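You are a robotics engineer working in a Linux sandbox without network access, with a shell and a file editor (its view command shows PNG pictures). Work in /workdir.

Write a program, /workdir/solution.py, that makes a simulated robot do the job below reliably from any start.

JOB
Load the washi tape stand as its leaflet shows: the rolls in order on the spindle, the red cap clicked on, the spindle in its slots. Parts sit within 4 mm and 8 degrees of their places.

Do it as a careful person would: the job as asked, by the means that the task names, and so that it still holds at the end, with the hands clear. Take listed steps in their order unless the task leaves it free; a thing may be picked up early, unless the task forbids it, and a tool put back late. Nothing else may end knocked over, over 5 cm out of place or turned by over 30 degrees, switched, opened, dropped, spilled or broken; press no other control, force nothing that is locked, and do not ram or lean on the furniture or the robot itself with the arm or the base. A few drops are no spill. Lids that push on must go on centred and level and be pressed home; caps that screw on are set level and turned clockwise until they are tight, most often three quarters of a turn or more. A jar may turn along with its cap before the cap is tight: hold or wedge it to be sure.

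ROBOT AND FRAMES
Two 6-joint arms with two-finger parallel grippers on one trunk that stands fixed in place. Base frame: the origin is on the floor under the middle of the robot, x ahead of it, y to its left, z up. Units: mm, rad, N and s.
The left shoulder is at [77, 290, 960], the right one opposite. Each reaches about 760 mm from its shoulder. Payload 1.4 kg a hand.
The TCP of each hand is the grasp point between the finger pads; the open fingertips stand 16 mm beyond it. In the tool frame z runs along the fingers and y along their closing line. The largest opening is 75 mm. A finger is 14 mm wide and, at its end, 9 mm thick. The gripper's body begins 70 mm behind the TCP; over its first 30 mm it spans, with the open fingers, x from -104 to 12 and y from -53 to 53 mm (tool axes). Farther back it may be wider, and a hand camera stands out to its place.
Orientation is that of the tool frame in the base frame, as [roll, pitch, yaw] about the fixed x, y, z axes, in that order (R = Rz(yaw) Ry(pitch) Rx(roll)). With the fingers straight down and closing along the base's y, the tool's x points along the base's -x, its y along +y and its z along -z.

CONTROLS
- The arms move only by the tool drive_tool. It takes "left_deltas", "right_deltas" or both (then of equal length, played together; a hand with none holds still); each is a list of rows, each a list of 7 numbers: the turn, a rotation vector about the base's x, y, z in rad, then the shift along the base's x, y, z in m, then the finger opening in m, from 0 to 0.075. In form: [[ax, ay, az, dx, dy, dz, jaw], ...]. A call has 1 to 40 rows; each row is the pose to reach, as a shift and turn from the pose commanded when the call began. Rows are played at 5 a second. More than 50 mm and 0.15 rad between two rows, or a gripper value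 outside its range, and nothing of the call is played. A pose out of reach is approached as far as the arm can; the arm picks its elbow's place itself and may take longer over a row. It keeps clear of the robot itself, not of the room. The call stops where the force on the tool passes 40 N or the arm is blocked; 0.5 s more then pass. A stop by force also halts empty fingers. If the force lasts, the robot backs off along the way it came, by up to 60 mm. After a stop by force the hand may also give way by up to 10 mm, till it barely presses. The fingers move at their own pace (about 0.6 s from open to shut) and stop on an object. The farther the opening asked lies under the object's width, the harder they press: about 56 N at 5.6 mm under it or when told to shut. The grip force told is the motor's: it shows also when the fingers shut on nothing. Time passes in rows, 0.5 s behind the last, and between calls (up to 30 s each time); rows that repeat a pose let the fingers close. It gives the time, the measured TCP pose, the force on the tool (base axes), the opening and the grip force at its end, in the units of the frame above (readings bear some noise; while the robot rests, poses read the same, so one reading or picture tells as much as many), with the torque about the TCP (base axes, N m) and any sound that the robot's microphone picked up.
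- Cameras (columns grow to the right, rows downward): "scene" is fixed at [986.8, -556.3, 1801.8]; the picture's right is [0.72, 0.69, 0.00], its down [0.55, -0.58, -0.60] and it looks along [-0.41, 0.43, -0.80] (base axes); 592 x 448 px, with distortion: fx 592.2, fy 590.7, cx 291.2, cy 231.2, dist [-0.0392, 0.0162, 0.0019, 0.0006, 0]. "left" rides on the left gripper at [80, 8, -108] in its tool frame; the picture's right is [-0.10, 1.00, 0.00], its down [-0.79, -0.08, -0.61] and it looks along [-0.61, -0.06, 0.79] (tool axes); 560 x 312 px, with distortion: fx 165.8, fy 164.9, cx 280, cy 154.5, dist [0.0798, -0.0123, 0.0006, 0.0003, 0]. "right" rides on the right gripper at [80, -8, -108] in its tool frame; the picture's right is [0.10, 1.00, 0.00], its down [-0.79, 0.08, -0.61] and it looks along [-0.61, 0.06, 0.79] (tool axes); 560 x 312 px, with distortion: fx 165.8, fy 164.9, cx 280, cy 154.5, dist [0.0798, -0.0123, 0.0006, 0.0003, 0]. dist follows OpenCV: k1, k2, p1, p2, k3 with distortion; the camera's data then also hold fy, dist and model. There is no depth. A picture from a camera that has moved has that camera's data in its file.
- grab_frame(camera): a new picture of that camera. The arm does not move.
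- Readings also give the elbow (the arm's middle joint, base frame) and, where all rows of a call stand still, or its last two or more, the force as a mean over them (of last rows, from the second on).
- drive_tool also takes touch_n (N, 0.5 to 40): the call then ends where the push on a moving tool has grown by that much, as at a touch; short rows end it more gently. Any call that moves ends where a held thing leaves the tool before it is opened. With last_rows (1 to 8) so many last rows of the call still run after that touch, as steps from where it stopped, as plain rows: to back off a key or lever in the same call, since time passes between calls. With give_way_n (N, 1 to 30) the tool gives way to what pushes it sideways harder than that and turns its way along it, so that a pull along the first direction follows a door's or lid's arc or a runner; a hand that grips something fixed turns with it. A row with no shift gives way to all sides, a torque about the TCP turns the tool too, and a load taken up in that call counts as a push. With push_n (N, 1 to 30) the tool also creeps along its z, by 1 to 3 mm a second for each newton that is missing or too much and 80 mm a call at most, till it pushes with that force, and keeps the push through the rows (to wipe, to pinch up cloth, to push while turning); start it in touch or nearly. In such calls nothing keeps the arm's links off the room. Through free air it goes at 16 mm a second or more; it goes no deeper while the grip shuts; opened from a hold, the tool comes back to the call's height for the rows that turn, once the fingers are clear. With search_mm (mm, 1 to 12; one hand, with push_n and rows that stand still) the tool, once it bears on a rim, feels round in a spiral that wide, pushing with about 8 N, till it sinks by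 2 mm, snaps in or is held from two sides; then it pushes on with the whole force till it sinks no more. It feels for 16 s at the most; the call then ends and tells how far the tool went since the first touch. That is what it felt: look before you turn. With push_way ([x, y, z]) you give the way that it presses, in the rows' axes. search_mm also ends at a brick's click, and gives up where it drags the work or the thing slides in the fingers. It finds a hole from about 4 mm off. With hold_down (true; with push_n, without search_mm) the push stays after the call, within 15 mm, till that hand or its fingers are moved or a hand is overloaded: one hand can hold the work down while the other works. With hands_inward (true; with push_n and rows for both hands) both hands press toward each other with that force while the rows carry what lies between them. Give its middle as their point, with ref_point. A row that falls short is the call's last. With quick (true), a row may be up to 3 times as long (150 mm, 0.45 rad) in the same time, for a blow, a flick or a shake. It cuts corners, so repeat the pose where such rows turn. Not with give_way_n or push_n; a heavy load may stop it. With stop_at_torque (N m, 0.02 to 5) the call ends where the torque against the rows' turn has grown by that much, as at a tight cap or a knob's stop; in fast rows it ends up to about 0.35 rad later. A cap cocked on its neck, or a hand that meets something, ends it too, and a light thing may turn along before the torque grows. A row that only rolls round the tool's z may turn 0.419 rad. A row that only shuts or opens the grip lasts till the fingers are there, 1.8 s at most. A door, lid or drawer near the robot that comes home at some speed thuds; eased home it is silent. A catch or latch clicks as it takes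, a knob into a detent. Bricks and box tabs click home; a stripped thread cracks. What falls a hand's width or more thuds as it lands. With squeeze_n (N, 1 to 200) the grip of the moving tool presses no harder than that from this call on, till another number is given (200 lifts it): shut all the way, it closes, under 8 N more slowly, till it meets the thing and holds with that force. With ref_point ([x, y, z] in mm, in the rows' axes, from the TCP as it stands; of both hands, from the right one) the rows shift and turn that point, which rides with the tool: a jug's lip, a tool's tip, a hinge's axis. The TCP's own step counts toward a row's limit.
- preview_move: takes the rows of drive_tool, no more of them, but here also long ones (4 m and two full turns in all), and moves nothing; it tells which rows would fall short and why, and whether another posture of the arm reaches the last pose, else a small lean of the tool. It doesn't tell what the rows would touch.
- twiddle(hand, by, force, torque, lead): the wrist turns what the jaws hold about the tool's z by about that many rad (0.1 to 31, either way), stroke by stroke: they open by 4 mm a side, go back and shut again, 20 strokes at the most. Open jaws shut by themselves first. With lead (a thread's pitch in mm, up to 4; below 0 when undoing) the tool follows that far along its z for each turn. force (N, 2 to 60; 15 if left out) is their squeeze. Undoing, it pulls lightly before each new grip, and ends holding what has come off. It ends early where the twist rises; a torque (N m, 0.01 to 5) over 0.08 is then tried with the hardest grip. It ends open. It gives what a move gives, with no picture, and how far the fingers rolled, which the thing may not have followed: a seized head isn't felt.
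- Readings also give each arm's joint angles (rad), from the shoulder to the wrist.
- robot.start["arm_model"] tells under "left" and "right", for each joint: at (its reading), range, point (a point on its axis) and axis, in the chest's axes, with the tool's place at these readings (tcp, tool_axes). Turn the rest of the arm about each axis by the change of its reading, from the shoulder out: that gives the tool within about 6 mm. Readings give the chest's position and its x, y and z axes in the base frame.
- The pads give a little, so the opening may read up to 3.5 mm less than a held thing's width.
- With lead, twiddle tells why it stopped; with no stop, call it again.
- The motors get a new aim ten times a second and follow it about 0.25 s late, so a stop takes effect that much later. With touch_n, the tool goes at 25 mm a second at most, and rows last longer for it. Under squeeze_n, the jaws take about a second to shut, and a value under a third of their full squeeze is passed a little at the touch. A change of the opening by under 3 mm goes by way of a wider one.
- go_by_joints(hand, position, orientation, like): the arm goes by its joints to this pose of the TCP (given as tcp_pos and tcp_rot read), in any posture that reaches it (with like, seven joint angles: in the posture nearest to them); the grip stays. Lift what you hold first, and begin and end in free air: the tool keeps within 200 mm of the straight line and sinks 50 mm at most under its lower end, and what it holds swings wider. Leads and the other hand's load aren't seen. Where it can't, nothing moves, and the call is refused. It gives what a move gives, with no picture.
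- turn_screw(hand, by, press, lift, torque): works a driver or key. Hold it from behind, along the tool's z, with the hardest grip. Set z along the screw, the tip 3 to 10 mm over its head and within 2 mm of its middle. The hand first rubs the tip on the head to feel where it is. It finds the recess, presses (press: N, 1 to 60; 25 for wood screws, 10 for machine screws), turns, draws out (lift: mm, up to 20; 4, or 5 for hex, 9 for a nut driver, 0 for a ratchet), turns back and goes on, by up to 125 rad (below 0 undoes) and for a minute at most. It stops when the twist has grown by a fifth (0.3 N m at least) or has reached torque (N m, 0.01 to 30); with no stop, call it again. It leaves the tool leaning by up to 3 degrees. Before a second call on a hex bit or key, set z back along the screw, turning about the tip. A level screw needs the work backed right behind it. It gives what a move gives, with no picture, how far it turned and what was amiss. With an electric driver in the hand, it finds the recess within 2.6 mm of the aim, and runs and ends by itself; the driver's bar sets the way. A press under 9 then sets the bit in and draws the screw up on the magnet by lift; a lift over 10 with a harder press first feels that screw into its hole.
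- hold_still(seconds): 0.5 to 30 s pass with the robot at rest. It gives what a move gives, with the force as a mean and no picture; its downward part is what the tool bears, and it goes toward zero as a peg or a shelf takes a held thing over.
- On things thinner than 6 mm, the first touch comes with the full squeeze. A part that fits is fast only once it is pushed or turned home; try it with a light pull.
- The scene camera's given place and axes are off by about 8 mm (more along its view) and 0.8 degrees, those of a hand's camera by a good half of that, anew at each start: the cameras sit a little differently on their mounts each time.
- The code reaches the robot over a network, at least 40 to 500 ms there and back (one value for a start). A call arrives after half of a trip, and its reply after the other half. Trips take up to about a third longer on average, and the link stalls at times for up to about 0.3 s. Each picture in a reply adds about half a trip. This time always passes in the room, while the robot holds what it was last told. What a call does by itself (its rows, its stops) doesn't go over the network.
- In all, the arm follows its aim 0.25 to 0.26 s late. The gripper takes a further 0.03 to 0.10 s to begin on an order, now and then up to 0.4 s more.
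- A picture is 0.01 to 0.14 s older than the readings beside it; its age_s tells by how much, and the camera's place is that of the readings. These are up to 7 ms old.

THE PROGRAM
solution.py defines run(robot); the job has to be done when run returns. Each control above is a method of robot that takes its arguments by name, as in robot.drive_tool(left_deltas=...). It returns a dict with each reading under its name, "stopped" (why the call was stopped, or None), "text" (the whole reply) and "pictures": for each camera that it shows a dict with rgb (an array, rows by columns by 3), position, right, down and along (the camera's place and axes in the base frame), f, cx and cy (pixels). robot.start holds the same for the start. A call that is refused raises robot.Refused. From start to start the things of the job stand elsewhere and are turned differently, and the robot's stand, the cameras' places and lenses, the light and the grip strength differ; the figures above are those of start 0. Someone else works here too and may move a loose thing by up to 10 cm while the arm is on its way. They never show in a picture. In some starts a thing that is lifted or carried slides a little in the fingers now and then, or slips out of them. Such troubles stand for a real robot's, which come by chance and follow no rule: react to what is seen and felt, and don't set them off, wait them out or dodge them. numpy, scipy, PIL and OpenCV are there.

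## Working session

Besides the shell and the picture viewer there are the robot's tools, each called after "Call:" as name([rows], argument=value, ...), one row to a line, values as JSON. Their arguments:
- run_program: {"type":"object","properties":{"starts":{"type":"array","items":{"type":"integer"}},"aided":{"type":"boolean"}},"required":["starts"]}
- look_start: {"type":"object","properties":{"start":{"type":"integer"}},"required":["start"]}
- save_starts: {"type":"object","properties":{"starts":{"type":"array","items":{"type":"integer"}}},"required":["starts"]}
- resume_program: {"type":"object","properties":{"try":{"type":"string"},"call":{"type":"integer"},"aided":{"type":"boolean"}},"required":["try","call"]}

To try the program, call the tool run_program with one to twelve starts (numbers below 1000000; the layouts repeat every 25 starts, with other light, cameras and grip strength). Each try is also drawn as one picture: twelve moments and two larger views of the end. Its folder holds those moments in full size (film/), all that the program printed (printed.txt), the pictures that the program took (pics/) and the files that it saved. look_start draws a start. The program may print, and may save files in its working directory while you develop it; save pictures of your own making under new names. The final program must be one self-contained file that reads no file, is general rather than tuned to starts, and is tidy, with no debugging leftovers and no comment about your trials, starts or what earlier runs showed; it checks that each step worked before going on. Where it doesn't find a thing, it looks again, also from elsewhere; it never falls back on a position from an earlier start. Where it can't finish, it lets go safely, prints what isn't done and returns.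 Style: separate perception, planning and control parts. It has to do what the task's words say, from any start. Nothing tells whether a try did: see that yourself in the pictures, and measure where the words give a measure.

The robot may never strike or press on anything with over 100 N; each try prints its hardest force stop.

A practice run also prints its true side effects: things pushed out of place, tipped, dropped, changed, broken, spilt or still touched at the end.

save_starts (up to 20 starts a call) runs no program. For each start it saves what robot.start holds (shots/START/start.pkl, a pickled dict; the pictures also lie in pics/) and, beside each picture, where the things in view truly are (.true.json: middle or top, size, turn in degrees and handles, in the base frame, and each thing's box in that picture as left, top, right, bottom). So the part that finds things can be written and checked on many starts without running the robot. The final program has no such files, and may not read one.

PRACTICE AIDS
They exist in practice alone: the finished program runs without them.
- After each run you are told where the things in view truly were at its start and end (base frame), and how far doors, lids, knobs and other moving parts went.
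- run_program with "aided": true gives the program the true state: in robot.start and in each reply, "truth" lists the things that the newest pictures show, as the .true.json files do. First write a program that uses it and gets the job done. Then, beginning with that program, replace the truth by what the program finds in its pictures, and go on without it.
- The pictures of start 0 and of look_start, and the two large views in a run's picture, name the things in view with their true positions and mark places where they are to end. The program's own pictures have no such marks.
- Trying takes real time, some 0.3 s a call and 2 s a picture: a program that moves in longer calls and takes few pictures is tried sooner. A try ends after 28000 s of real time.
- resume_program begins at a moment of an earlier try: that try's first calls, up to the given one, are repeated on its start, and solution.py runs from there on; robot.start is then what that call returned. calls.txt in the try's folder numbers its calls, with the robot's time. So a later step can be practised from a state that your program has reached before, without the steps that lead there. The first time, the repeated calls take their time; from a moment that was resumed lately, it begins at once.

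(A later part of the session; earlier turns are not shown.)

```bash
cd /workdir && cat src/30_tracker.py
```

```text
# ======================================================================================
# Perception: where everything is
# ======================================================================================

def spread(shift, tilt, spin=None):
    """A twist's covariance from the standard deviations of its shift and of its turn (degrees)."""
    turning = np.array([tilt, tilt, tilt if spin is None else spin]) * DEG
    return np.diag(np.r_[np.broadcast_to(shift, 3), turning] ** 2)


def spread_on_table(pose, shift, yaw):
    """The covariance of a thing that rests on the table at about this pose."""
    to_own_axes = adjoint(rigid(rotation=pose[:3, :3].T))
    return to_own_axes @ spread((shift, shift, 0.3), 0.3, yaw) @ to_own_axes.T


def settled(name, pose, rest):
    """The pose in this way of resting on the table that lies nearest to a measured one."""
    heading = (pose[:3, :3] @ rest[:3, :3].T)[:2, 0]
    result = on_table(0, 0, np.arctan2(heading[1], heading[0])) @ rest
    gap = carry(pose, SHAPES[name].middle) - carry(result, SHAPES[name].middle)
    return shifted(result, gap * (1, 1, 0))


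class Tracker:
    """A Kalman filter over a tree of frames: the tools, the cameras and the parts.

    The state of a tool is the error of its arm's joint readings. That of any other
    frame is its pose in the frame that it rides on."""

    JOINT_ERROR = np.array([0.02, 0.03, 0.03, 0.04, 0.04, 0.04])
    JOINT_DRIFT = np.array([0.003, 0.004, 0.004, 0.006, 0.006, 0.006])

    def __init__(self, start, chains):
        self.chains = chains
        frames = [*HANDS, *(hand + " camera" for hand in HANDS), "scene camera", *SHAPES]
        self.slots = {name: slice(6 * i, 6 * i + 6) for i, name in enumerate(frames)}
        self.covariance = np.zeros((6 * len(frames), 6 * len(frames)))
        self.parent = {name: None for name in SHAPES}
        self.local = {name: np.eye(4) for name in SHAPES}
        self.lost = set(SHAPES)
        self.joints, self.errors, self.openings, self.given_mounts = {}, {}, {}, {}
        for hand in HANDS:
            tool = pose_from_reading(start, hand)
            self.joints[hand] = chains[hand].read(start)
            self.errors[hand] = np.zeros(6)
            self.openings[hand] = start[hand + "_gripper_width"]
            self.loosen(hand, np.diag(self.JOINT_ERROR ** 2))
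            self.given_mounts[hand] = inverse(tool) @ Picture(start["pictures"][hand]).given_pose
            self.put(hand + " camera", hand, self.given_mounts[hand], spread(5, 0.5))
        self.put("scene camera", None, Picture(start["pictures"]["scene"]).given_pose,
                 spread((12, 12, 20), 1.2))

    def snapshot(self):
        return copy.deepcopy((self.covariance, self.parent, self.local, self.lost, self.errors))

    def restore(self, snapshot):
        self.covariance, self.parent, self.local, self.lost, self.errors = copy.deepcopy(snapshot)

    # ---- the tree of frames

    def put(self, name, parent, local, covariance):
        """Start a frame anew."""
        slot = self.slots[name]
        self.parent[name], self.local[name] = parent, local
        self.lost.discard(name)
        self.covariance[slot, :] = self.covariance[:, slot] = 0
        self.covariance[slot, slot] = covariance

    def loosen(self, name, covariance):
        self.covariance[self.slots[name], self.slots[name]] += covariance

    def detach(self, name, covariance):
        """Leave a part where it is now, riding on nothing."""
        self.put(name, None, self.pose(name), covariance)

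    def unsettle_rolls(self, name):
        """Allow for the play that the rolls have on a spindle which is lifted or lies."""
        play = 3 if self.parent["cap"] == name or self.is_upright(name) else 15
        for roll in set(self.group(name)[1:]).intersection(LEAFLET_ORDER):
            self.put(roll, name, rigid((seat_height(roll) + END_PLAY / 2) * UP),
                     spread((1.5, 1.5, play), 2))

    def lose(self, name):
        """Note that a part is gone from its place, with whatever rides on it."""
        self.detach(name, spread(0, 0))
        self.lost.add(name)

    def parts(self):
        """The parts whose places are known."""
        return [name for name in SHAPES if self.lost.isdisjoint(self.lineage(name))]

    def lineage(self, name):
        """A part and the frames that it rides on, directly or not."""
        return [] if name is None else [name] + self.lineage(self.parent.get(name))

    def group(self, name):
        """A part and the parts that ride on it."""
        return [name] + [part for part in STACK if self.parent[part] == name]

    def holder(self, name):
        """The hand that a part rides on, if any."""
        return next((frame for frame in self.lineage(name) if frame in HANDS), None)

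    def load(self, hand):
        """The part that a hand holds, if any."""
        return next((name for name in SHAPES if self.parent[name] == hand), None)

    def is_upright(self, name):
        return angle_between(self.pose(name)[:3, 2], UP) < 12 * DEG

    def true_joints(self, hand):
        return self.joints[hand] + self.errors[hand]

    def _locate(self, name):
        """A frame's pose in the base frame, and how its twist follows from the state."""
        slope = np.zeros((6, len(self.covariance)))
        if name is None:
            return np.eye(4), slope
        if name in HANDS:
            pose, jacobian = self.chains[name].tool_and_jacobian(self.true_joints(name))
            slope[:, self.slots[name]] = adjoint(rigid(rotation=pose[:3, :3].T)) @ jacobian
            return pose, slope
        pose, slope = self._locate(self.parent[name])
        slope = adjoint(inverse(self.local[name])) @ slope
        slope[:, self.slots[name]] += np.eye(6)
        return pose @ self.local[name], slope

    def _relate(self, name, frame):
        (pose, slope), (origin, origin_slope) = self._locate(name), self._locate(frame)
        relative = inverse(origin) @ pose
        return relative, slope - adjoint(inverse(relative)) @ origin_slope

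    def pose(self, name, frame=None):
        return self._relate(name, frame)[0]

    def doubt(self, name, frame=None):
        """The covariance of a frame's pose as seen from another."""
        slope = self._relate(name, frame)[1]
        return slope @ self.covariance @ slope.T

    # ---- readings

    def take_readings(self, reply):
        for hand in HANDS:
            joints = self.chains[hand].read(reply)
            way = np.abs(joints - self.joints[hand]).max()
            self.loosen(hand, np.diag(self.JOINT_DRIFT ** 2) * min(1.5, way / 0.5))
            self.joints[hand], self.openings[hand] = joints, reply[hand + "_gripper_width"]

    def measure(self, name, frame, pose, information, gradient=np.zeros(6)):
        """Take in a measurement of one frame's pose in another."""
        total = np.zeros(len(self.covariance))
        for _ in range(3):
            expected, slope = self._relate(name, frame)
            miss = twist_between(expected, pose) + slope @ total
            across = self.covariance @ slope.T
            gain = across @ np.linalg.inv(np.eye(6) + information @ slope @ across)
            step = gain @ (gradient + information @ miss) - total
            total += step
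            for hand in HANDS:
                self.errors[hand] = self.errors[hand] + step[self.slots[hand]]
            for other in self.local:
                self.local[other] = nudge(self.local[other], step[self.slots[other]])
        self.covariance -= gain @ information @ across.T
        self.covariance = (self.covariance + self.covariance.T) / 2

    # ---- pictures

    def robot_solids(self, camera):
        """The arms as (shape, frame) pairs, without the housing of the camera that looks."""
        solids = []
        for hand in HANDS:
            points = self.chains[hand].layout(self.true_joints(hand))[1]
            solids += [(finger_shape(side, self.openings[hand]), hand) for side in (-1, 1)]
            solids += [(solid_shape(finger_bulk(side, self.openings[hand])[-1]), hand)
                       for side in (-1, 1)]
            solids += [(solid_shape(PALM), hand), (solid_shape(WRIST), hand)]
            if camera != hand + " camera":
                solids += [(solid_shape(CAMERA_ROD), hand),
                           (solid_shape(CAMERA_HOUSING), hand + " camera")]
                solids += [(solid_shape(limb(points[i], points[i + 1], LINK_RADIUS)), None)
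                           for i in range(4)]
        return solids

    def calibrate_mount(self, hand, picture):
        """Find how a hand's camera truly sits, from the fingers in its picture."""
        camera = hand + " camera"
        fingers = [finger_shape(side, self.openings[hand]) for side in (-1, 1)]
        shape = Shape(fingers[0].pieces + fingers[1].pieces)
        shape.lines = fingers[0].lines + fingers[1].lines
        match = Match(picture, shape, Black(), self.pose(hand, camera), self.doubt(hand, camera), [])
        match.slide_by_edges()
        match.refine()
        self.measure(hand, camera, match.pose, match.information, match.gradient)
        return match


class View:
    """One picture, tied to the tracker's frames."""

    def __init__(self, tracker, source, data):
        self.tracker, self.source, self.camera = tracker, source, source + " camera"
        self.picture = Picture(data)
        self.robot = tracker.robot_solids(self.camera)
        self.matches, self.seen = {}, set()

    def solids(self, leave_out=()):
        to_camera = inverse(self.tracker.pose(self.camera))
        parts = [(SHAPES[name], name) for name in self.tracker.parts() if name not in leave_out]
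        frames = {frame for _, frame in self.robot + parts}
        poses = {frame: to_camera @ self.tracker.pose(frame) for frame in frames}
        return [(shape, poses[frame]) for shape, frame in self.robot + parts]

    def match(self, name):
        pose, doubt = self.tracker.pose(name, self.camera), self.tracker.doubt(name, self.camera)
        fitted = name == "cap" and self.tracker.parent[name] == "spindle"
        colour = CAP_AGAINST_ROLLS if fitted else COLOURS[name]
        return Match(self.picture, SHAPES[name], colour, pose, doubt, self.solids([name]))

    def follow(self, names):
        """Update the parts that show where they are expected, the clearest first."""
        self.seen.difference_update(names)
        self.matches.update({name: self.match(name).fit() for name in names})
        changed = False
        for name in sorted(names, key=lambda n: -self.matches[n].quality * self.matches[n].in_view):
            match = self.matches[name]
            if changed and not (match.good() and self._agrees(name, match)):
                match = self.matches[name] = self.match(name).fit()
            if match.good() and self._agrees(name, match):
                self.tracker.measure(name, self.camera, match.pose, match.information,
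                                     match.gradient)
                self.seen.add(name)
                changed = True

    def _agrees(self, name, match):
        miss = twist_between(self.tracker.pose(name, self.camera), match.pose)
        miss += np.linalg.solve(match.information + np.linalg.inv(spread(10, 5)), match.gradient)
        doubt = self.tracker.doubt(name, self.camera)
        return miss @ np.linalg.solve(np.eye(6) + match.information @ doubt,
                                      match.information @ miss) < 30

    def missed(self, names):
        """Those of these parts that should show clearly but don't."""
        return [name for name in names if name not in self.seen and name in self.matches
                and self.matches[name].conspicuous()]

    def evidence(self, names):
        """How clearly these parts showed, all told."""
        return sum(self.matches[name].quality for name in self.seen.intersection(names))

    def follow_all(self):
        """Follow every part; allow for a part that slid in the fingers and an arm that strayed."""
        tracker, hand = self.tracker, self.source
        load = tracker.load(hand)
        if load:
            tracker.loosen(load, spread(1, 1))
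        self.follow(tracker.parts())
        if load and not self.seen.intersection(tracker.group(load)):
            self._retry(load, spread(8, 12), tracker.group(load))
        still = [name for name in tracker.parts() if tracker.holder(name) is None]
        if hand in HANDS and len(self.missed(still)) > len(self.seen.intersection(still)):
            self._retry(hand, np.diag(tracker.JOINT_ERROR ** 2) / 2, still, at_least=2)

    def _retry(self, frame, slack, names, at_least=1):
        """Follow some parts again with more doubt about a frame; keep that if it helps."""
        before, seen, matches = self.tracker.snapshot(), set(self.seen), dict(self.matches)
        self.tracker.loosen(frame, slack)
        self.follow(names)
        if len(self.seen) < len(seen) + at_least:
            self.tracker.restore(before)
            self.seen, self.matches = seen, matches

    def patches(self, name):
        """Rays to the patches of a part's colour that have about its size if on the table."""
        shape, camera = SHAPES[name], self.tracker.pose(self.camera)
        mask = (COLOURS[name].likeness(self.picture, WHOLE) > 0.45).astype(np.uint8)
        mask = cv2.morphologyEx(mask, cv2.MORPH_CLOSE, np.ones((3, 3), np.uint8))
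        _, _, sizes, middles = cv2.connectedComponentsWithStats(mask)
        for area, middle in zip(sizes[1:, cv2.CC_STAT_AREA], middles[1:].round().astype(int)):
            sight = self.picture.rays[middle[1], middle[0]]
            ray = camera[:3, :3] @ sight
            if ray[2] > -0.15 or area < 12:
                continue
            reach = (TABLE_Z + min(shape.middle[2], 35) - camera[2, 3]) / ray[2]
            place = camera[:3, 3] + reach * ray
            share = area / (np.pi * (shape.radius * self.picture.focal[0] / (reach * sight[2])) ** 2)
            if reach > 0 and 0.04 < share < 2.5 and 150 < place[0] < 900 and abs(place[1]) < 600:
                yield ray

    def search(self, name, tumbled):
        """The best sighting of a part with its riders, as a quality and a pose."""
        tracker, camera = self.tracker, self.tracker.pose(self.camera)
        members = {member: tracker.pose(member, name) for member in tracker.group(name)}
        lead = "teal" if "teal" in members else name
        shape, solids, sightings = SHAPES[lead], self.solids(members), [(0.0, None)]
        slack = spread(8, 8) if tumbled else spread(3, 1.5)

        def trial(member, pose, doubt):
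            others = [(SHAPES[m], pose @ local) for m, local in members.items() if m != member]
            return Match(self.picture, SHAPES[member], COLOURS[member], pose @ members[member],
                         doubt, solids + others)

        for ray, (rest, headings) in itertools.product(self.patches(lead),
                                                       RESTS[name][:None if tumbled else 1]):
            trials = []
            for heading in headings:
                pose = on_table(0, 0, heading * DEG) @ rest
                middle = carry(pose @ members[lead], shape.middle) - camera[:3, 3]
                pose = shifted(pose, ray * middle[2] / ray[2] - middle)
                doubt = spread_on_table(pose @ members[lead], 0.2 * shape.radius, 10) + slack
                trials.append(trial(lead, inverse(camera) @ pose, doubt))
            trials = [match for match in trials if match.in_view > 0.3 / len(members)]
            scores = [match.slide() for match in trials]
            for index in np.argsort(scores)[::-1][:1 + len(members)]:
                match = trials[index]
                if scores[index] > 0.2 and match.refine().good():
                    pose = match.pose @ inverse(members[lead])
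                    fits = [match] + [trial(m, pose, slack).fit() for m in members if m != lead]
                    quality = np.average([fit.quality for fit in fits],
                                         weights=[fit.pixels for fit in fits])
                    quality *= min(1, 0.4 + match.in_view) if len(members) == 1 else 1.3
                    pose = camera @ pose
                    sightings.append((quality, pose if tumbled else settled(name, pose, rest)))
        return max(sightings, key=lambda sighting: sighting[0])


class Ground:
    """A map of the table that tells where things other than the kit stand, and how high they may be."""

    CELL, TALLEST = 10.0, 280.0
    ORIGIN = np.array([260.0, -700.0])
    SIZE = (80, 140)

    def __init__(self):
        cells = np.moveaxis(np.indices(self.SIZE), 0, -1) * self.CELL + self.ORIGIN
        self.points = np.dstack([cells, np.full(self.SIZE, TABLE_Z)])
        self.bare = np.zeros(self.SIZE, int)
        self.taken = np.zeros(self.SIZE, int)
        self.heights = np.zeros(self.SIZE)

    def add(self, view):
        """Mark the cells where a view shows bare table, and those where it shows something else."""
        picture, tracker = view.picture, view.tracker
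        seen = carry(inverse(tracker.pose(view.camera)), self.points)
        pixels = picture.project(seen)
        known = np.isfinite(picture.cover(view.solids(), (slice(0, picture.height),
                                                          slice(0, picture.width))))
        known = cv2.dilate(known.astype(np.uint8), np.ones((7, 7), np.uint8))
        clear = picture.contains(pixels, 2) & (seen[..., 2] > 0) & (sample(known, pixels) == 0)
        places = np.array([tracker.pose(name)[:3, 3] for name in tracker.parts()]).reshape(-1, 3)
        nearest = np.linalg.norm(self.points[:, :, None] - places, axis=-1).min(axis=-1, initial=1e3)
        if (clear & (nearest < 70)).sum() < 30:
            return
        light = cv2.GaussianBlur(np.log(picture.rgb.mean(axis=2) + 5), (0, 0), 0.8)
        rough = cv2.morphologyEx(light, cv2.MORPH_GRADIENT, np.ones((3, 3), np.uint8))
        light -= np.percentile(sample(light, pixels)[clear & (nearest < 70)], 70)
        other = (light > 0.22) | (light < -0.8) | (rough > 0.15)
        other = cv2.morphologyEx(other.astype(np.uint8), cv2.MORPH_CLOSE, np.ones((9, 9), np.uint8))
        other = sample(other, pixels) > 0
        self.bare += clear & ~other
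        self.taken += clear & other
        unseen = (self.bare == 0) & (self.points[..., 0] > 450) & (nearest > 90)
        blocked = ((self.taken >= np.maximum(self.bare, 1)) | unseen).astype(np.uint8)
        for operation in (cv2.MORPH_OPEN, cv2.MORPH_CLOSE):
            blocked = cv2.morphologyEx(blocked, operation, np.ones((3, 3), np.uint8))
        inside = self.CELL * cv2.distanceTransform(blocked, cv2.DIST_L2, 5)
        heights = blocked * np.minimum(15 + 2.2 * inside, self.TALLEST)
        self.heights = cv2.dilate(heights.astype(np.float32), np.ones((3, 3), np.uint8))

    def intrusion(self, points):
        """How deep each point may lie in a foreign thing."""
        cells = ((points[..., :2] - self.ORIGIN) / self.CELL).round().astype(int)
        mapped = np.all((cells >= 0) & (cells < self.SIZE), axis=-1)
        cells = np.clip(cells, 0, np.array(self.SIZE) - 1)
        heights = self.heights[cells[..., 0], cells[..., 1]] * mapped
        return np.maximum(0, TABLE_Z + heights - points[..., 2]) * (heights > 0)


class Senses:
    """Takes pictures and keeps the tracker and the map up to date."""

    def __init__(self, robot, chains):
        self.robot, self.tracker, self.ground = robot, Tracker(robot.start, chains), Ground()
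        self.fallen, self.displaced = set(), set()
        pictures = robot.start["pictures"]
        for hand in HANDS:
            self.tracker.calibrate_mount(hand, Picture(pictures[hand]))
        self.survey([View(self.tracker, source, pictures[source]) for source in ("scene", *HANDS)])

    def views(self, *sources):
        return [View(self.tracker, source, self.robot.grab_frame(camera=source)["pictures"][source])
                for source in sources]

    def look(self, *sources):
        """The parts that new pictures show in their places. Those seen elsewhere are displaced."""
        views = self.views(*sources)
        seen, gone = self._follow(views)
        self.displaced = set()
        for name in gone:
            before = self.tracker.pose(name)
            if self._find(name, views, tumbled=False):
                seen.add(name)
                if np.linalg.norm((self.tracker.pose(name) - before)[:3, 3]) > 8 or name == "stand":
                    self.displaced.add(name)
        return seen

    def survey(self, views=None):
        """Look with all cameras, search for whatever is gone from its place, and map the table."""
        views = views or self.views("scene", *HANDS)
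        seen, gone = self._follow(views)
        for name in gone:
            self.tracker.lose(name)
        for name in filter(None, map(self.tracker.load, HANDS)):
            group = self.tracker.group(name)
            if len(seen.intersection(group)) < len(group) / 3:
                self._find_in_hand(name, views)
        for name in SHAPES:
            if name in self.tracker.lost and name not in self.fallen:
                self._find(name, views, tumbled=False)
        if "spindle" in self.tracker.lost:
            self._find_fallen_spindle(views)
        for name in SHAPES:
            if name in self.tracker.lost and name != "spindle" and not self._find_on_spindle(name, views):
                self._find(name, views, tumbled=True)
        self.fallen &= self.tracker.lost
        for view in views:
            self.ground.add(view)

    def _follow(self, views):
        """The parts that the views show in their places, and the loose ones that are gone."""
        tracker = self.tracker
        for view in views:
            view.follow_all()
        seen = set().union(*(view.seen for view in views))
        loose = [name for name in tracker.parts() if tracker.parent[name] is None]
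        return seen, [name for name in loose if not seen.intersection(tracker.group(name))
                      and any(view.missed(tracker.group(name)) for view in views)]

    def _find(self, name, views, tumbled):
        """Search the views for a part on the table. Tells whether it was found."""
        for view in views:
            quality, pose = view.search(name, tumbled)
            if quality > 0.65:
                doubt = spread_on_table(pose, 30, 10) + tumbled * spread(10, 10)
                self.tracker.put(name, None, pose, doubt)
                if tumbled:
                    self.tracker.unsettle_rolls(name)
                for other in [view] + [v for v in views if v is not view]:
                    other.follow(self.tracker.group(name))
                return True
        return False

    def _find_in_hand(self, name, views):
        """Search for a held part that may have slid along its axis or swung between the pads."""
        tracker, hand, group = self.tracker, self.tracker.parent[name], self.tracker.group(name)
        held, before = tracker.pose(name, hand), tracker.snapshot()
        slides = carry(inverse(held), PAD)[2] - np.arange(8, 2 * SHAPES[name].middle[2], 16)
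        best, outcome = 0.65, before
        for slide, angle in itertools.product(slides, range(-75, 76, 25)):
            swung = rigid(PAD, turn(angle * DEG * Y)) @ rigid(-PAD)
            tracker.put(name, hand, swung @ held @ rigid(slide * UP), spread(6, 10))
            for view in views:
                view.follow(group)
            evidence = sum(view.evidence(group) for view in views)
            if evidence > best:
                best, outcome = evidence, tracker.snapshot()
            tracker.restore(before)
        tracker.restore(outcome)

    def _find_fallen_spindle(self, views):
        """Search for the spindle with ever fewer parts on it: they may have come off as it fell."""
        tracker, intact = self.tracker, self.tracker.snapshot()
        while not self._find("spindle", views, tumbled=True):
            if len(tracker.group("spindle")) == 1:
                tracker.restore(intact)
                return
            tracker.lose(tracker.group("spindle")[-1])
        for name in tracker.group("spindle")[:0:-1]:
            before, place = tracker.snapshot(), tracker.pose(name)[:3, 3]
            if (any(name in view.seen for view in views) or not self._find(name, views, tumbled=True)
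                    or np.linalg.norm(tracker.pose(name)[:3, 3] - place) < 30):
                tracker.restore(before)
                return

    def _find_on_spindle(self, name, views):
        """Search for a part that may have fallen onto the spindle, at its seat or above it."""
        tracker = self.tracker
        if "spindle" in tracker.lost or name not in STACK[len(tracker.group("spindle")) - 1:][:1]:
            return False
        for height in np.arange(seat_height(name), PEG_TOP + 6, 12):
            before = tracker.snapshot()
            tracker.put(name, "spindle", rigid(height * UP), spread(4, 8))
            for view in views:
                view.follow([name])
            if sum(view.evidence([name]) for view in views) > 0.9:
                if name == "cap" or tracker.pose(name, "spindle")[2, 3] > seat_height(name) + 5:
                    tracker.detach(name, spread(3, 3))
                return True
            tracker.restore(before)
        return False
```

```bash
cd /workdir && cat src/20_vision.py; cat dev/t_case.py dev/t_shift.py dev/t_plan.py dev/tr.sh dev/edit.py
```

```text
# ======================================================================================
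# Perception: what one picture tells about one thing
# ======================================================================================

class Colour:
    """A colour as hue and saturation in the plane of (log R/G, log G/B), grey at its origin.
    A dark one stands out by its shade too. Blur makes its edges show so many pixels inset."""

    def __init__(self, hue, saturation, spread, shade=0.0, inset=0.0):
        self.hue, self.saturation, self.spread = hue * DEG, saturation, spread * DEG
        self.inset = inset
        red, blue = saturation * np.cos(self.hue), -saturation * np.sin(self.hue)
        rgb = np.exp([red, 0.0, blue])
        self.weights = (unit(rgb - rgb.mean()) + shade / np.sqrt(3)).astype(np.float32)

    def likeness(self, picture, window):
        """For each pixel, from 0 to 1, how well it fits the colour."""
        off = (picture.hue[window] - self.hue + np.pi) % (2 * np.pi) - np.pi
        strength = np.clip((picture.saturation[window] / self.saturation - 0.25) / 0.35, 0, 1)
        return (strength / (1 + (off / self.spread) ** 4)).astype(np.float32)

    def contrast(self, picture):
        """A one-channel picture in which a thing of this colour is brighter than its ground."""
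        return picture.rgb @ self.weights


class Black:
    """The colour of the fingers."""

    inset = 0.0

    def likeness(self, picture, window):
        return np.clip((85 - picture.rgb[window].max(axis=2)) / 30, 0, 1)

    def contrast(self, picture):
        return -picture.rgb.mean(axis=2)


COLOURS = {
    "stand": Colour(34, 0.30, 15, shade=-0.3, inset=0.3), "spindle": Colour(58, 0.34, 10),
    "cap": Colour(6, 0.85, 11, inset=0.3), "yellow": Colour(81, 0.68, 10),
    "teal": Colour(178, 0.78, 22), "pink": Colour(-24, 0.35, 16), "blue": Colour(-113, 0.50, 20),
}
CAP_AGAINST_ROLLS = Colour(6, 0.85, 11, inset=-0.5)
WHOLE = (slice(None), slice(None))


class Picture:
    """A white-balanced picture with its lens."""

    _ray_maps = {}

    def __init__(self, data):
        rgb = np.asarray(data["rgb"], np.float32)
        self.height, self.width = rgb.shape[:2]
        self.focal = np.array([data["f"], data.get("fy", data["f"])])
        self.centre = np.array([data["cx"], data["cy"]])
        self.dist = np.array(data.get("dist", np.zeros(5)), float)
        axes = np.column_stack([data["right"], data["down"], data["along"]])
        self.given_pose = rigid(data["position"], Rotation.from_matrix(axes).as_matrix())

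        lit = rgb[rgb.max(axis=2) >= np.percentile(rgb.max(axis=2), 40)] + 4
        self.rgb = rgb / np.median(lit / lit[:, 1:2], axis=0) * (120 / np.median(lit[:, 1]))
        self.rgb = self.rgb.astype(np.float32)
        logs = np.log(cv2.GaussianBlur(self.rgb, (0, 0), 0.6) + 5)
        red, yellow = logs[..., 0] - logs[..., 1], logs[..., 1] - logs[..., 2]
        self.hue, self.saturation = np.arctan2(yellow, red), np.hypot(red, yellow)
        self.rays = self._ray_map()

    def _ray_map(self):
        key = (self.width, self.height, *self.focal, *self.centre, *self.dist)
        if key not in self._ray_maps:
            pixels = np.dstack(np.meshgrid(np.arange(self.width), np.arange(self.height)))
            flat = (pixels - self.centre) / self.focal
            goal = flat.copy()
            for _ in range(20):
                flat += 0.8 * (goal - self._distort(flat))
            self._ray_maps[key] = unit(np.dstack([flat, np.ones(flat.shape[:2])]))
        return self._ray_maps[key]

    def _distort(self, flat):
        k1, k2, p1, p2, k3 = self.dist
        x, y = flat[..., 0], flat[..., 1]
        r = np.minimum(x * x + y * y, 4.0)
        gain = 1 + r * (k1 + r * (k2 + r * k3))
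        return np.stack([x * gain + 2 * p1 * x * y + p2 * (r + 2 * x * x),
                         y * gain + 2 * p2 * x * y + p1 * (r + 2 * y * y)], axis=-1)

    def project(self, points):
        """Pixels of points in the camera's axes; those behind it land far outside."""
        flat = points[..., :2] / np.maximum(points[..., 2:], 1e-3)
        return self._distort(np.clip(flat, -5, 5)) * self.focal + self.centre

    def project_slope(self, points):
        """How the pixels move with the points: n x 2 x 3."""
        pixels = self.project(points)
        return np.stack([(self.project(points + 0.01 * axis) - pixels) / 0.01
                         for axis in np.eye(3)], axis=-1)

    def contains(self, pixels, border=0):
        size = np.array([self.width, self.height])
        return np.all((pixels >= border) & (pixels <= size - 1 - border), axis=-1)

    def window(self, shape, pose, border=0):
        """The part of the picture that a shape at this pose can cover, as two slices."""
        corners = carry(pose, shape.corners)
        size = np.array([self.width, self.height])
        if corners[:, 2].max() < 5:
            return slice(0, 0), slice(0, 0)
        pixels = self.project(corners)
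        low = np.clip(np.floor(pixels.min(axis=0)) - border - 2, 0, size).astype(int)
        high = np.clip(np.ceil(pixels.max(axis=0)) + border + 3, 0, size).astype(int)
        return slice(low[1], high[1]), slice(low[0], high[0])

    def render(self, shape, pose, window):
        """The depth and the coloured pixels of a shape within a window."""
        rays = self.rays[window]
        depth, coloured = shape.trace(inverse(pose)[:3, 3], rays.reshape(-1, 3) @ pose[:3, :3])
        return depth.reshape(rays.shape[:2]), coloured.reshape(rays.shape[:2])

    def cover(self, solids, window):
        """A depth picture of some (shape, pose) pairs, filled in within a window."""
        depth = np.full((self.height, self.width), np.inf)
        for shape, pose in solids:
            part = tuple(slice(max(a.start, b.start), min(a.stop, b.stop))
                         for a, b in zip(window, self.window(shape, pose)))
            if depth[part].size:
                depth[part] = np.minimum(depth[part], self.render(shape, pose, part)[0])
        return depth


def sample(image, pixels):
    pixels = np.atleast_2d(pixels).astype(np.float32)
    if pixels.ndim == 2:
        return sample(image, pixels[:, None])[:, 0]
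    return cv2.remap(image, pixels[..., 0], pixels[..., 1], cv2.INTER_CUBIC,
                     borderMode=cv2.BORDER_REPLICATE)


def outline(picture, shape, pose, cover):
    """The visible border of a shape's colour: points in the shape's axes, their pixels,
    outward normals in the picture, lengths in pixels, and slopes of pixel by point.
    cover is the depth picture of everything else."""
    eye = inverse(pose)[:3, 3]
    points, steps = shape.edges(eye)
    seen = carry(pose, points)
    pixels = picture.project(seen)
    keep = picture.contains(pixels, 3) & (seen[:, 2] > 10)
    points, steps, seen, pixels = points[keep], steps[keep], seen[keep], pixels[keep]
    slopes = picture.project_slope(seen) @ pose[:3, :3]
    along = np.einsum("nij,nj->ni", slopes, steps)
    normals = unit(np.column_stack([along[:, 1], -along[:, 0]]))

    sight = points - eye
    distance = np.linalg.norm(sight, axis=1)
    across = unit(np.cross(sight, steps))
    across *= np.sign(np.einsum("ni,nij,nj->n", normals, slopes, across))[:, None]
    depth_a, colour_a = shape.trace(eye, unit(sight + 0.15 * across))
    depth_b, colour_b = shape.trace(eye, unit(sight - 0.45 * across))
    depth_c, colour_c = shape.trace(eye, unit(sight - 0.15 * across))
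    depth_d, colour_d = shape.trace(eye, unit(sight + 0.45 * across))
    forward = colour_b & ~colour_a & (np.minimum(depth_a, depth_b) > distance - 6)
    backward = colour_d & ~colour_c & (np.minimum(depth_c, depth_d) > distance - 6)
    normals[backward] *= -1
    keep = forward ^ backward
    for offset in (-2, 0, 2):
        column, row = (pixels + offset * normals).round().astype(int).T
        keep &= cover[row, column] > distance - 3
    lengths = np.linalg.norm(along, axis=1)
    return points[keep], pixels[keep], normals[keep], lengths[keep], slopes[keep]


def find_edges(contrast, pixels, normals, reach):
    """How far along each normal the contrast falls off, and how steeply."""
    offsets = np.arange(-reach - 1, reach + 1.01, 0.25)
    probes = pixels[:, None] + offsets[None, :, None] * normals[:, None]
    beside = normals[:, None, ::-1] * (0.8, -0.8)
    profile = sum(sample(contrast, probes + side * beside) for side in (-1, 0, 1)) / 3
    fall, offsets = (profile[:, :-6] - profile[:, 6:]) / 1.5, offsets[3:-3]
    peaks = (fall[:, 1:-1] >= fall[:, :-2]) & (fall[:, 1:-1] > fall[:, 2:])
    merit = peaks * fall[:, 1:-1] * np.exp(-(offsets[1:-1] / reach) ** 2)
    rows, best = np.arange(len(pixels)), merit.argmax(axis=1) + 1
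    before, peak, after = (fall[rows, best + i] for i in (-1, 0, 1))
    between = 0.5 * (before - after) / np.minimum(before - 2 * peak + after, -1e-6)
    found = merit.max(axis=1) > 0
    return np.where(found, offsets[best] + 0.25 * between, 0), np.where(found, peak, 0)


class Match:
    """A shape fitted to a picture, starting from a pose in the camera's axes and its covariance.

    pose is the result. information and gradient tell what the edges say about a twist from it.
    in_view is the share of the shape that nothing known hides; quality runs from 0 to 1."""

    def __init__(self, picture, shape, colour, pose, covariance, solids):
        self.picture, self.shape, self.colour = picture, shape, colour
        self.expected, self.covariance, self.pose = pose, covariance, pose
        self.in_view = self.quality = self.pixels = 0.0
        self.information, self.gradient = np.zeros((6, 6)), np.zeros(6)
        middle = carry(pose, shape.middle)
        self.distance = np.linalg.norm(middle)
        if middle[2] < 0.3 * self.distance:
            return
        self.gate = int(min(60, 3 + 3.5 * np.sqrt(np.linalg.eigvalsh(self._pixel_spread()[1])[-1])))
        self.cover = picture.cover(solids, picture.window(shape, pose, self.gate + 8))
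        self._judge_colour()

    def _pixel_spread(self):
        """How the shape's middle moves in the picture with a twist, and its covariance there."""
        middle = carry(self.pose, self.shape.middle)
        slope = self.picture.project_slope(middle[None])[0] @ self.pose[:3, :3]
        slope = np.hstack([slope, -slope @ skew(self.shape.middle)])
        return slope, slope @ self.covariance @ slope.T + np.eye(2)

    def _judge_colour(self):
        """How much more of the colour there is inside the outline than round it."""
        window = self.picture.window(self.shape, self.pose, 6)
        if not self.cover[window].size:
            self.in_view = self.pixels = 0.0
            return 0.0
        depth, coloured = self.picture.render(self.shape, self.pose, window)
        inside = coloured & (self.cover[window] > depth - 2)
        self.pixels = inside.sum()
        framed = self.picture.contains(self.picture.project(carry(self.pose, self.shape.corners)))
        self.in_view = framed.mean() * self.pixels / max(1, coloured.sum())
        if self.pixels < 12:
            return 0.0
        away = cv2.distanceTransform((~coloured).astype(np.uint8), cv2.DIST_L2, 3)
        around = (away > 1.5) & (away < 6) & np.isinf(self.cover[window])
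        likeness = self.colour.likeness(self.picture, window)
        return likeness[inside].mean() - likeness[around].sum() / (around.sum() + 10)

    def slide(self):
        """Move the shape onto the patch of its colour that fits best within the gate."""
        window = self.picture.window(self.shape, self.pose, self.gate)
        if not self.cover[window].size:
            return 0.0
        depth, coloured = self.picture.render(self.shape, self.pose, window)
        if coloured.sum() < 12:
            return 0.0
        rows, columns = np.nonzero(coloured)
        box = slice(rows.min(), rows.max() + 1), slice(columns.min(), columns.max() + 1)
        front = np.where(coloured, depth, np.median(depth[coloured])) - 2
        evidence = (self.colour.likeness(self.picture, window) - 0.35) * (self.cover[window] > front)
        evidence = np.pad(evidence.astype(np.float32), self.gate)
        evidence = evidence[box[0].start:box[0].stop + 2 * self.gate,
                            box[1].start:box[1].stop + 2 * self.gate]
        scores = cv2.matchTemplate(evidence, coloured[box].astype(np.float32), cv2.TM_CCORR)
        scores /= max(self.pixels, 0.3 * coloured.sum())
        steps = np.arange(-self.gate, self.gate + 1)
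        shifts = np.dstack(np.meshgrid(steps, steps))
        tightness = np.linalg.inv(self._pixel_spread()[1])
        scores -= 0.006 * np.einsum("rci,ij,rcj->rc", shifts, tightness, shifts)
        self._shift(shifts.reshape(-1, 2)[scores.argmax()])
        return scores.max()

    def slide_by_edges(self):
        """Move the shape to where the contrast across its outline is greatest within the gate."""
        _, pixels, normals, _, _ = outline(self.picture, self.shape, self.pose, self.cover)
        contrast = self.colour.contrast(self.picture)
        steps = np.arange(-self.gate, self.gate + 1)
        shifts = np.dstack(np.meshgrid(steps, steps)).reshape(-1, 1, 2)
        fall = (sample(contrast, shifts + pixels - 1.5 * normals)
                - sample(contrast, shifts + pixels + 1.5 * normals))
        self._shift(shifts[np.clip(fall, -40, 40).sum(axis=1).argmax(), 0])

    def _shift(self, shift):
        slope, spread = self._pixel_spread()
        self.pose = nudge(self.pose, self.covariance @ slope.T @ np.linalg.solve(spread, shift))

    def refine(self, reaches=(5, 4, 3, 2, 2)):
        """Fit the outline to the picture's edges."""
        contrast, support = self.colour.contrast(self.picture), 0.0
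        for reach in reaches:
            points, pixels, normals, lengths, slopes = outline(
                self.picture, self.shape, self.pose, self.cover)
            if len(points) < 8:
                return self
            offsets, strengths = find_edges(contrast, pixels - self.colour.inset * normals,
                                            normals, reach)
            sharp = np.clip(strengths / max(np.percentile(strengths, 75), 1e-3), 0, 1) ** 2
            weights = (np.minimum(lengths, 2.5) / 2 * sharp * (strengths > 1.5)
                       / (1 + (4 * offsets / reach) ** 2) ** 2 / 0.4 ** 2)
            support = np.average((strengths > 1.5) & (np.abs(offsets) < 1.0), weights=lengths)
            self._weigh(points, normals, slopes, offsets, weights)
            known = twist_between(self.expected, self.pose)
            gain = self.covariance @ np.linalg.inv(np.eye(6) + self.information @ self.covariance)
            step = gain @ (self.gradient + self.information @ known) - known
            self.pose = nudge(self.pose, step)
            self.gradient = self.gradient - self.information @ step
        self.quality = max(0.0, self._judge_colour()) * support
        return self

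    def _weigh(self, points, normals, slopes, offsets, weights):
        """The normal equations, less what a swollen or shifted outline could explain as well."""
        pull = np.einsum("ni,nij->nj", normals, slopes)
        rows = np.column_stack([pull, np.cross(points, pull), np.ones(len(points)), normals])
        swell = np.hypot(0.15, 0.15 * self.picture.focal[0] / self.distance)
        normal = rows.T @ (rows * weights[:, None])
        normal[6:, 6:] += np.diag(1 / np.array([swell, 0.2, 0.2]) ** 2)
        gradient = rows.T @ (weights * offsets)
        share = normal[:6, 6:] @ np.linalg.inv(normal[6:, 6:])
        self.information = normal[:6, :6] - share @ normal[6:, :6]
        self.gradient = gradient[:6] - share @ gradient[6:]

    def fit(self):
        if self.pixels >= 12:
            self.slide()
            self.refine()
        return self

    def good(self):
        return self.quality > 0.35 and self.in_view > 0.15

    def conspicuous(self):
        """Whether the shape could hardly be overlooked if it were there."""
        return self.in_view > 0.4 and self.pixels > 60
from t_plan import *
def at(run,idx):
    import runlog
    L=runlog.load(run); st=L[0][2]; r=R(); r.start=st; S=Senses(r,{h:Chain(st,h) for h in HANDS}); tr=S.tracker; P=Planner(tr,S.ground)
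    for i,src,snap,j,op,seen in pickle.load(open(f'/workdir/runs/{run}/states.pkl','rb')):
        if i>idx: break
        last=(snap,j,op)
    snap,tr.joints,tr.openings=last; tr.restore((snap[0].astype(float),*snap[1:]))
    return tr,P,L
def why(P,name,grips,pose=None,openings=None):
  tr=P.tracker; pose=tr.pose(name) if pose is None else pose
  for h in HANDS:
    for k,gr in enumerate(grips):
        tools=pose@SPINS@gr.tool; q,c=P.reach(h,tools); ok=np.isfinite(c)
        q2,c2=P.reach(h,shifted(tools,35*UP),q); ok&=np.isfinite(c2)&(carry(tools,np.vstack([PALM,[(80,0,-108)]]))[...,2].min(axis=-1)>TABLE_Z)
        if not ok.any(): continue
        o=P.obstacles(tr.group(name))
        f,bd,i=P.clearances(h,q[ok],openings or [gr.opening],o,o+P.members_at(name,pose))
        print(h,k,round(gr.tilt),'spins',np.flatnonzero(ok),'c',c[ok].round(1),'fing',f.round(),'body',bd.round(),'intr',i.round(),'room',P.room_from_robot(h,q[ok]).round())
from t_plan import *
s,name=int(sys.argv[1]),sys.argv[2]
for d in [(0,0),(-10,0),(5,5),(5,-8),(-5,-10),(-5,10)]:
    tr,g=senses(s)
    for n in tr.parts(): tr.local[n]=shifted(tr.local[n],(*d,0))
    P=Planner(tr,g); t0=time.time(); h=seat_height(name)
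    print(d,bring(P,name,[shifted(tr.pose('spindle'),(h+2)*UP)],PEG_TOP+15-h)[0],'%.0fs'%(time.time()-t0),flush=True)
from lib import *
import os
class R: pass
def senses(s):
    f=f'/tmp/senses{s}.pkl'
    if not os.path.exists(f):
        r=R(); r.start=st=start(s); S=Senses(r,{h:Chain(st,h) for h in HANDS}); pickle.dump((S.tracker,S.ground),open(f,'wb'))
    return pickle.load(open(f,'rb'))
def bring(P,n,goals,rise):
    tr=P.tracker; o=''
    for i in range(7):
        m=P.next_move(n,goals,rise)
        if not np.isfinite(m.cost): return o+' FAIL',False
        if i==0: o+=f"{m.cost:.1f}"
        if m.action=='pick': tr.put(n,m.hand,inverse(m.grip.tool),spread(1,1)); o+=f"{m.hand[0]}{m.grip.tilt:.0f}"
        elif m.action in('drag','set down'): tr.put(n,None,settled(n,shifted(m.part,0 if m.pull is None else m.pull),np.eye(4)),spread(1,1)); o+='/'+m.action.upper()+'/'
        else: return o,True
    return o+' LOOP',False
def whole(P):
    tr=P.tracker; o=''
    for n in STACK:
        h=seat_height(n); goals=[shifted(tr.pose('spindle'),(h+d)*UP) for d in ((2,) if h>30 else (2,10,18))]
        o+=f" {n[:2]} "+bring(P,n,goals,PEG_TOP+15-h)[0]
        tr.put(n,'spindle',rigid(h*UP),spread(1,1))
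    return o+' | '+bring(P,'spindle',tr.pose('stand')@np.array(SLOT_POSES),53)[0]
if __name__=='__main__':
  for s in map(int,sys.argv[1:]):
    tr,g=senses(s); t0=time.time()
    print(s,whole(Planner(tr,g)),'%.0fs'%(time.time()-t0),flush=True)
#!/bin/sh
# tr.sh run from to
awk -v a=$2 -v b=$3 '{ i=substr($1,2)+0; if (i>=a && i<=b) print }' /workdir/runs/$1/trace.txt | sed 's/ F \[.*//' | cut -c1-${4:-190}
def sub(p,*pairs):
    p='/workdir/'+p; s=open(p).read()
    for a,b in pairs:
        assert s.count(a)==1,(p,a,s.count(a)); s=s.replace(a,b)
    open(p,'w').write(s)
```

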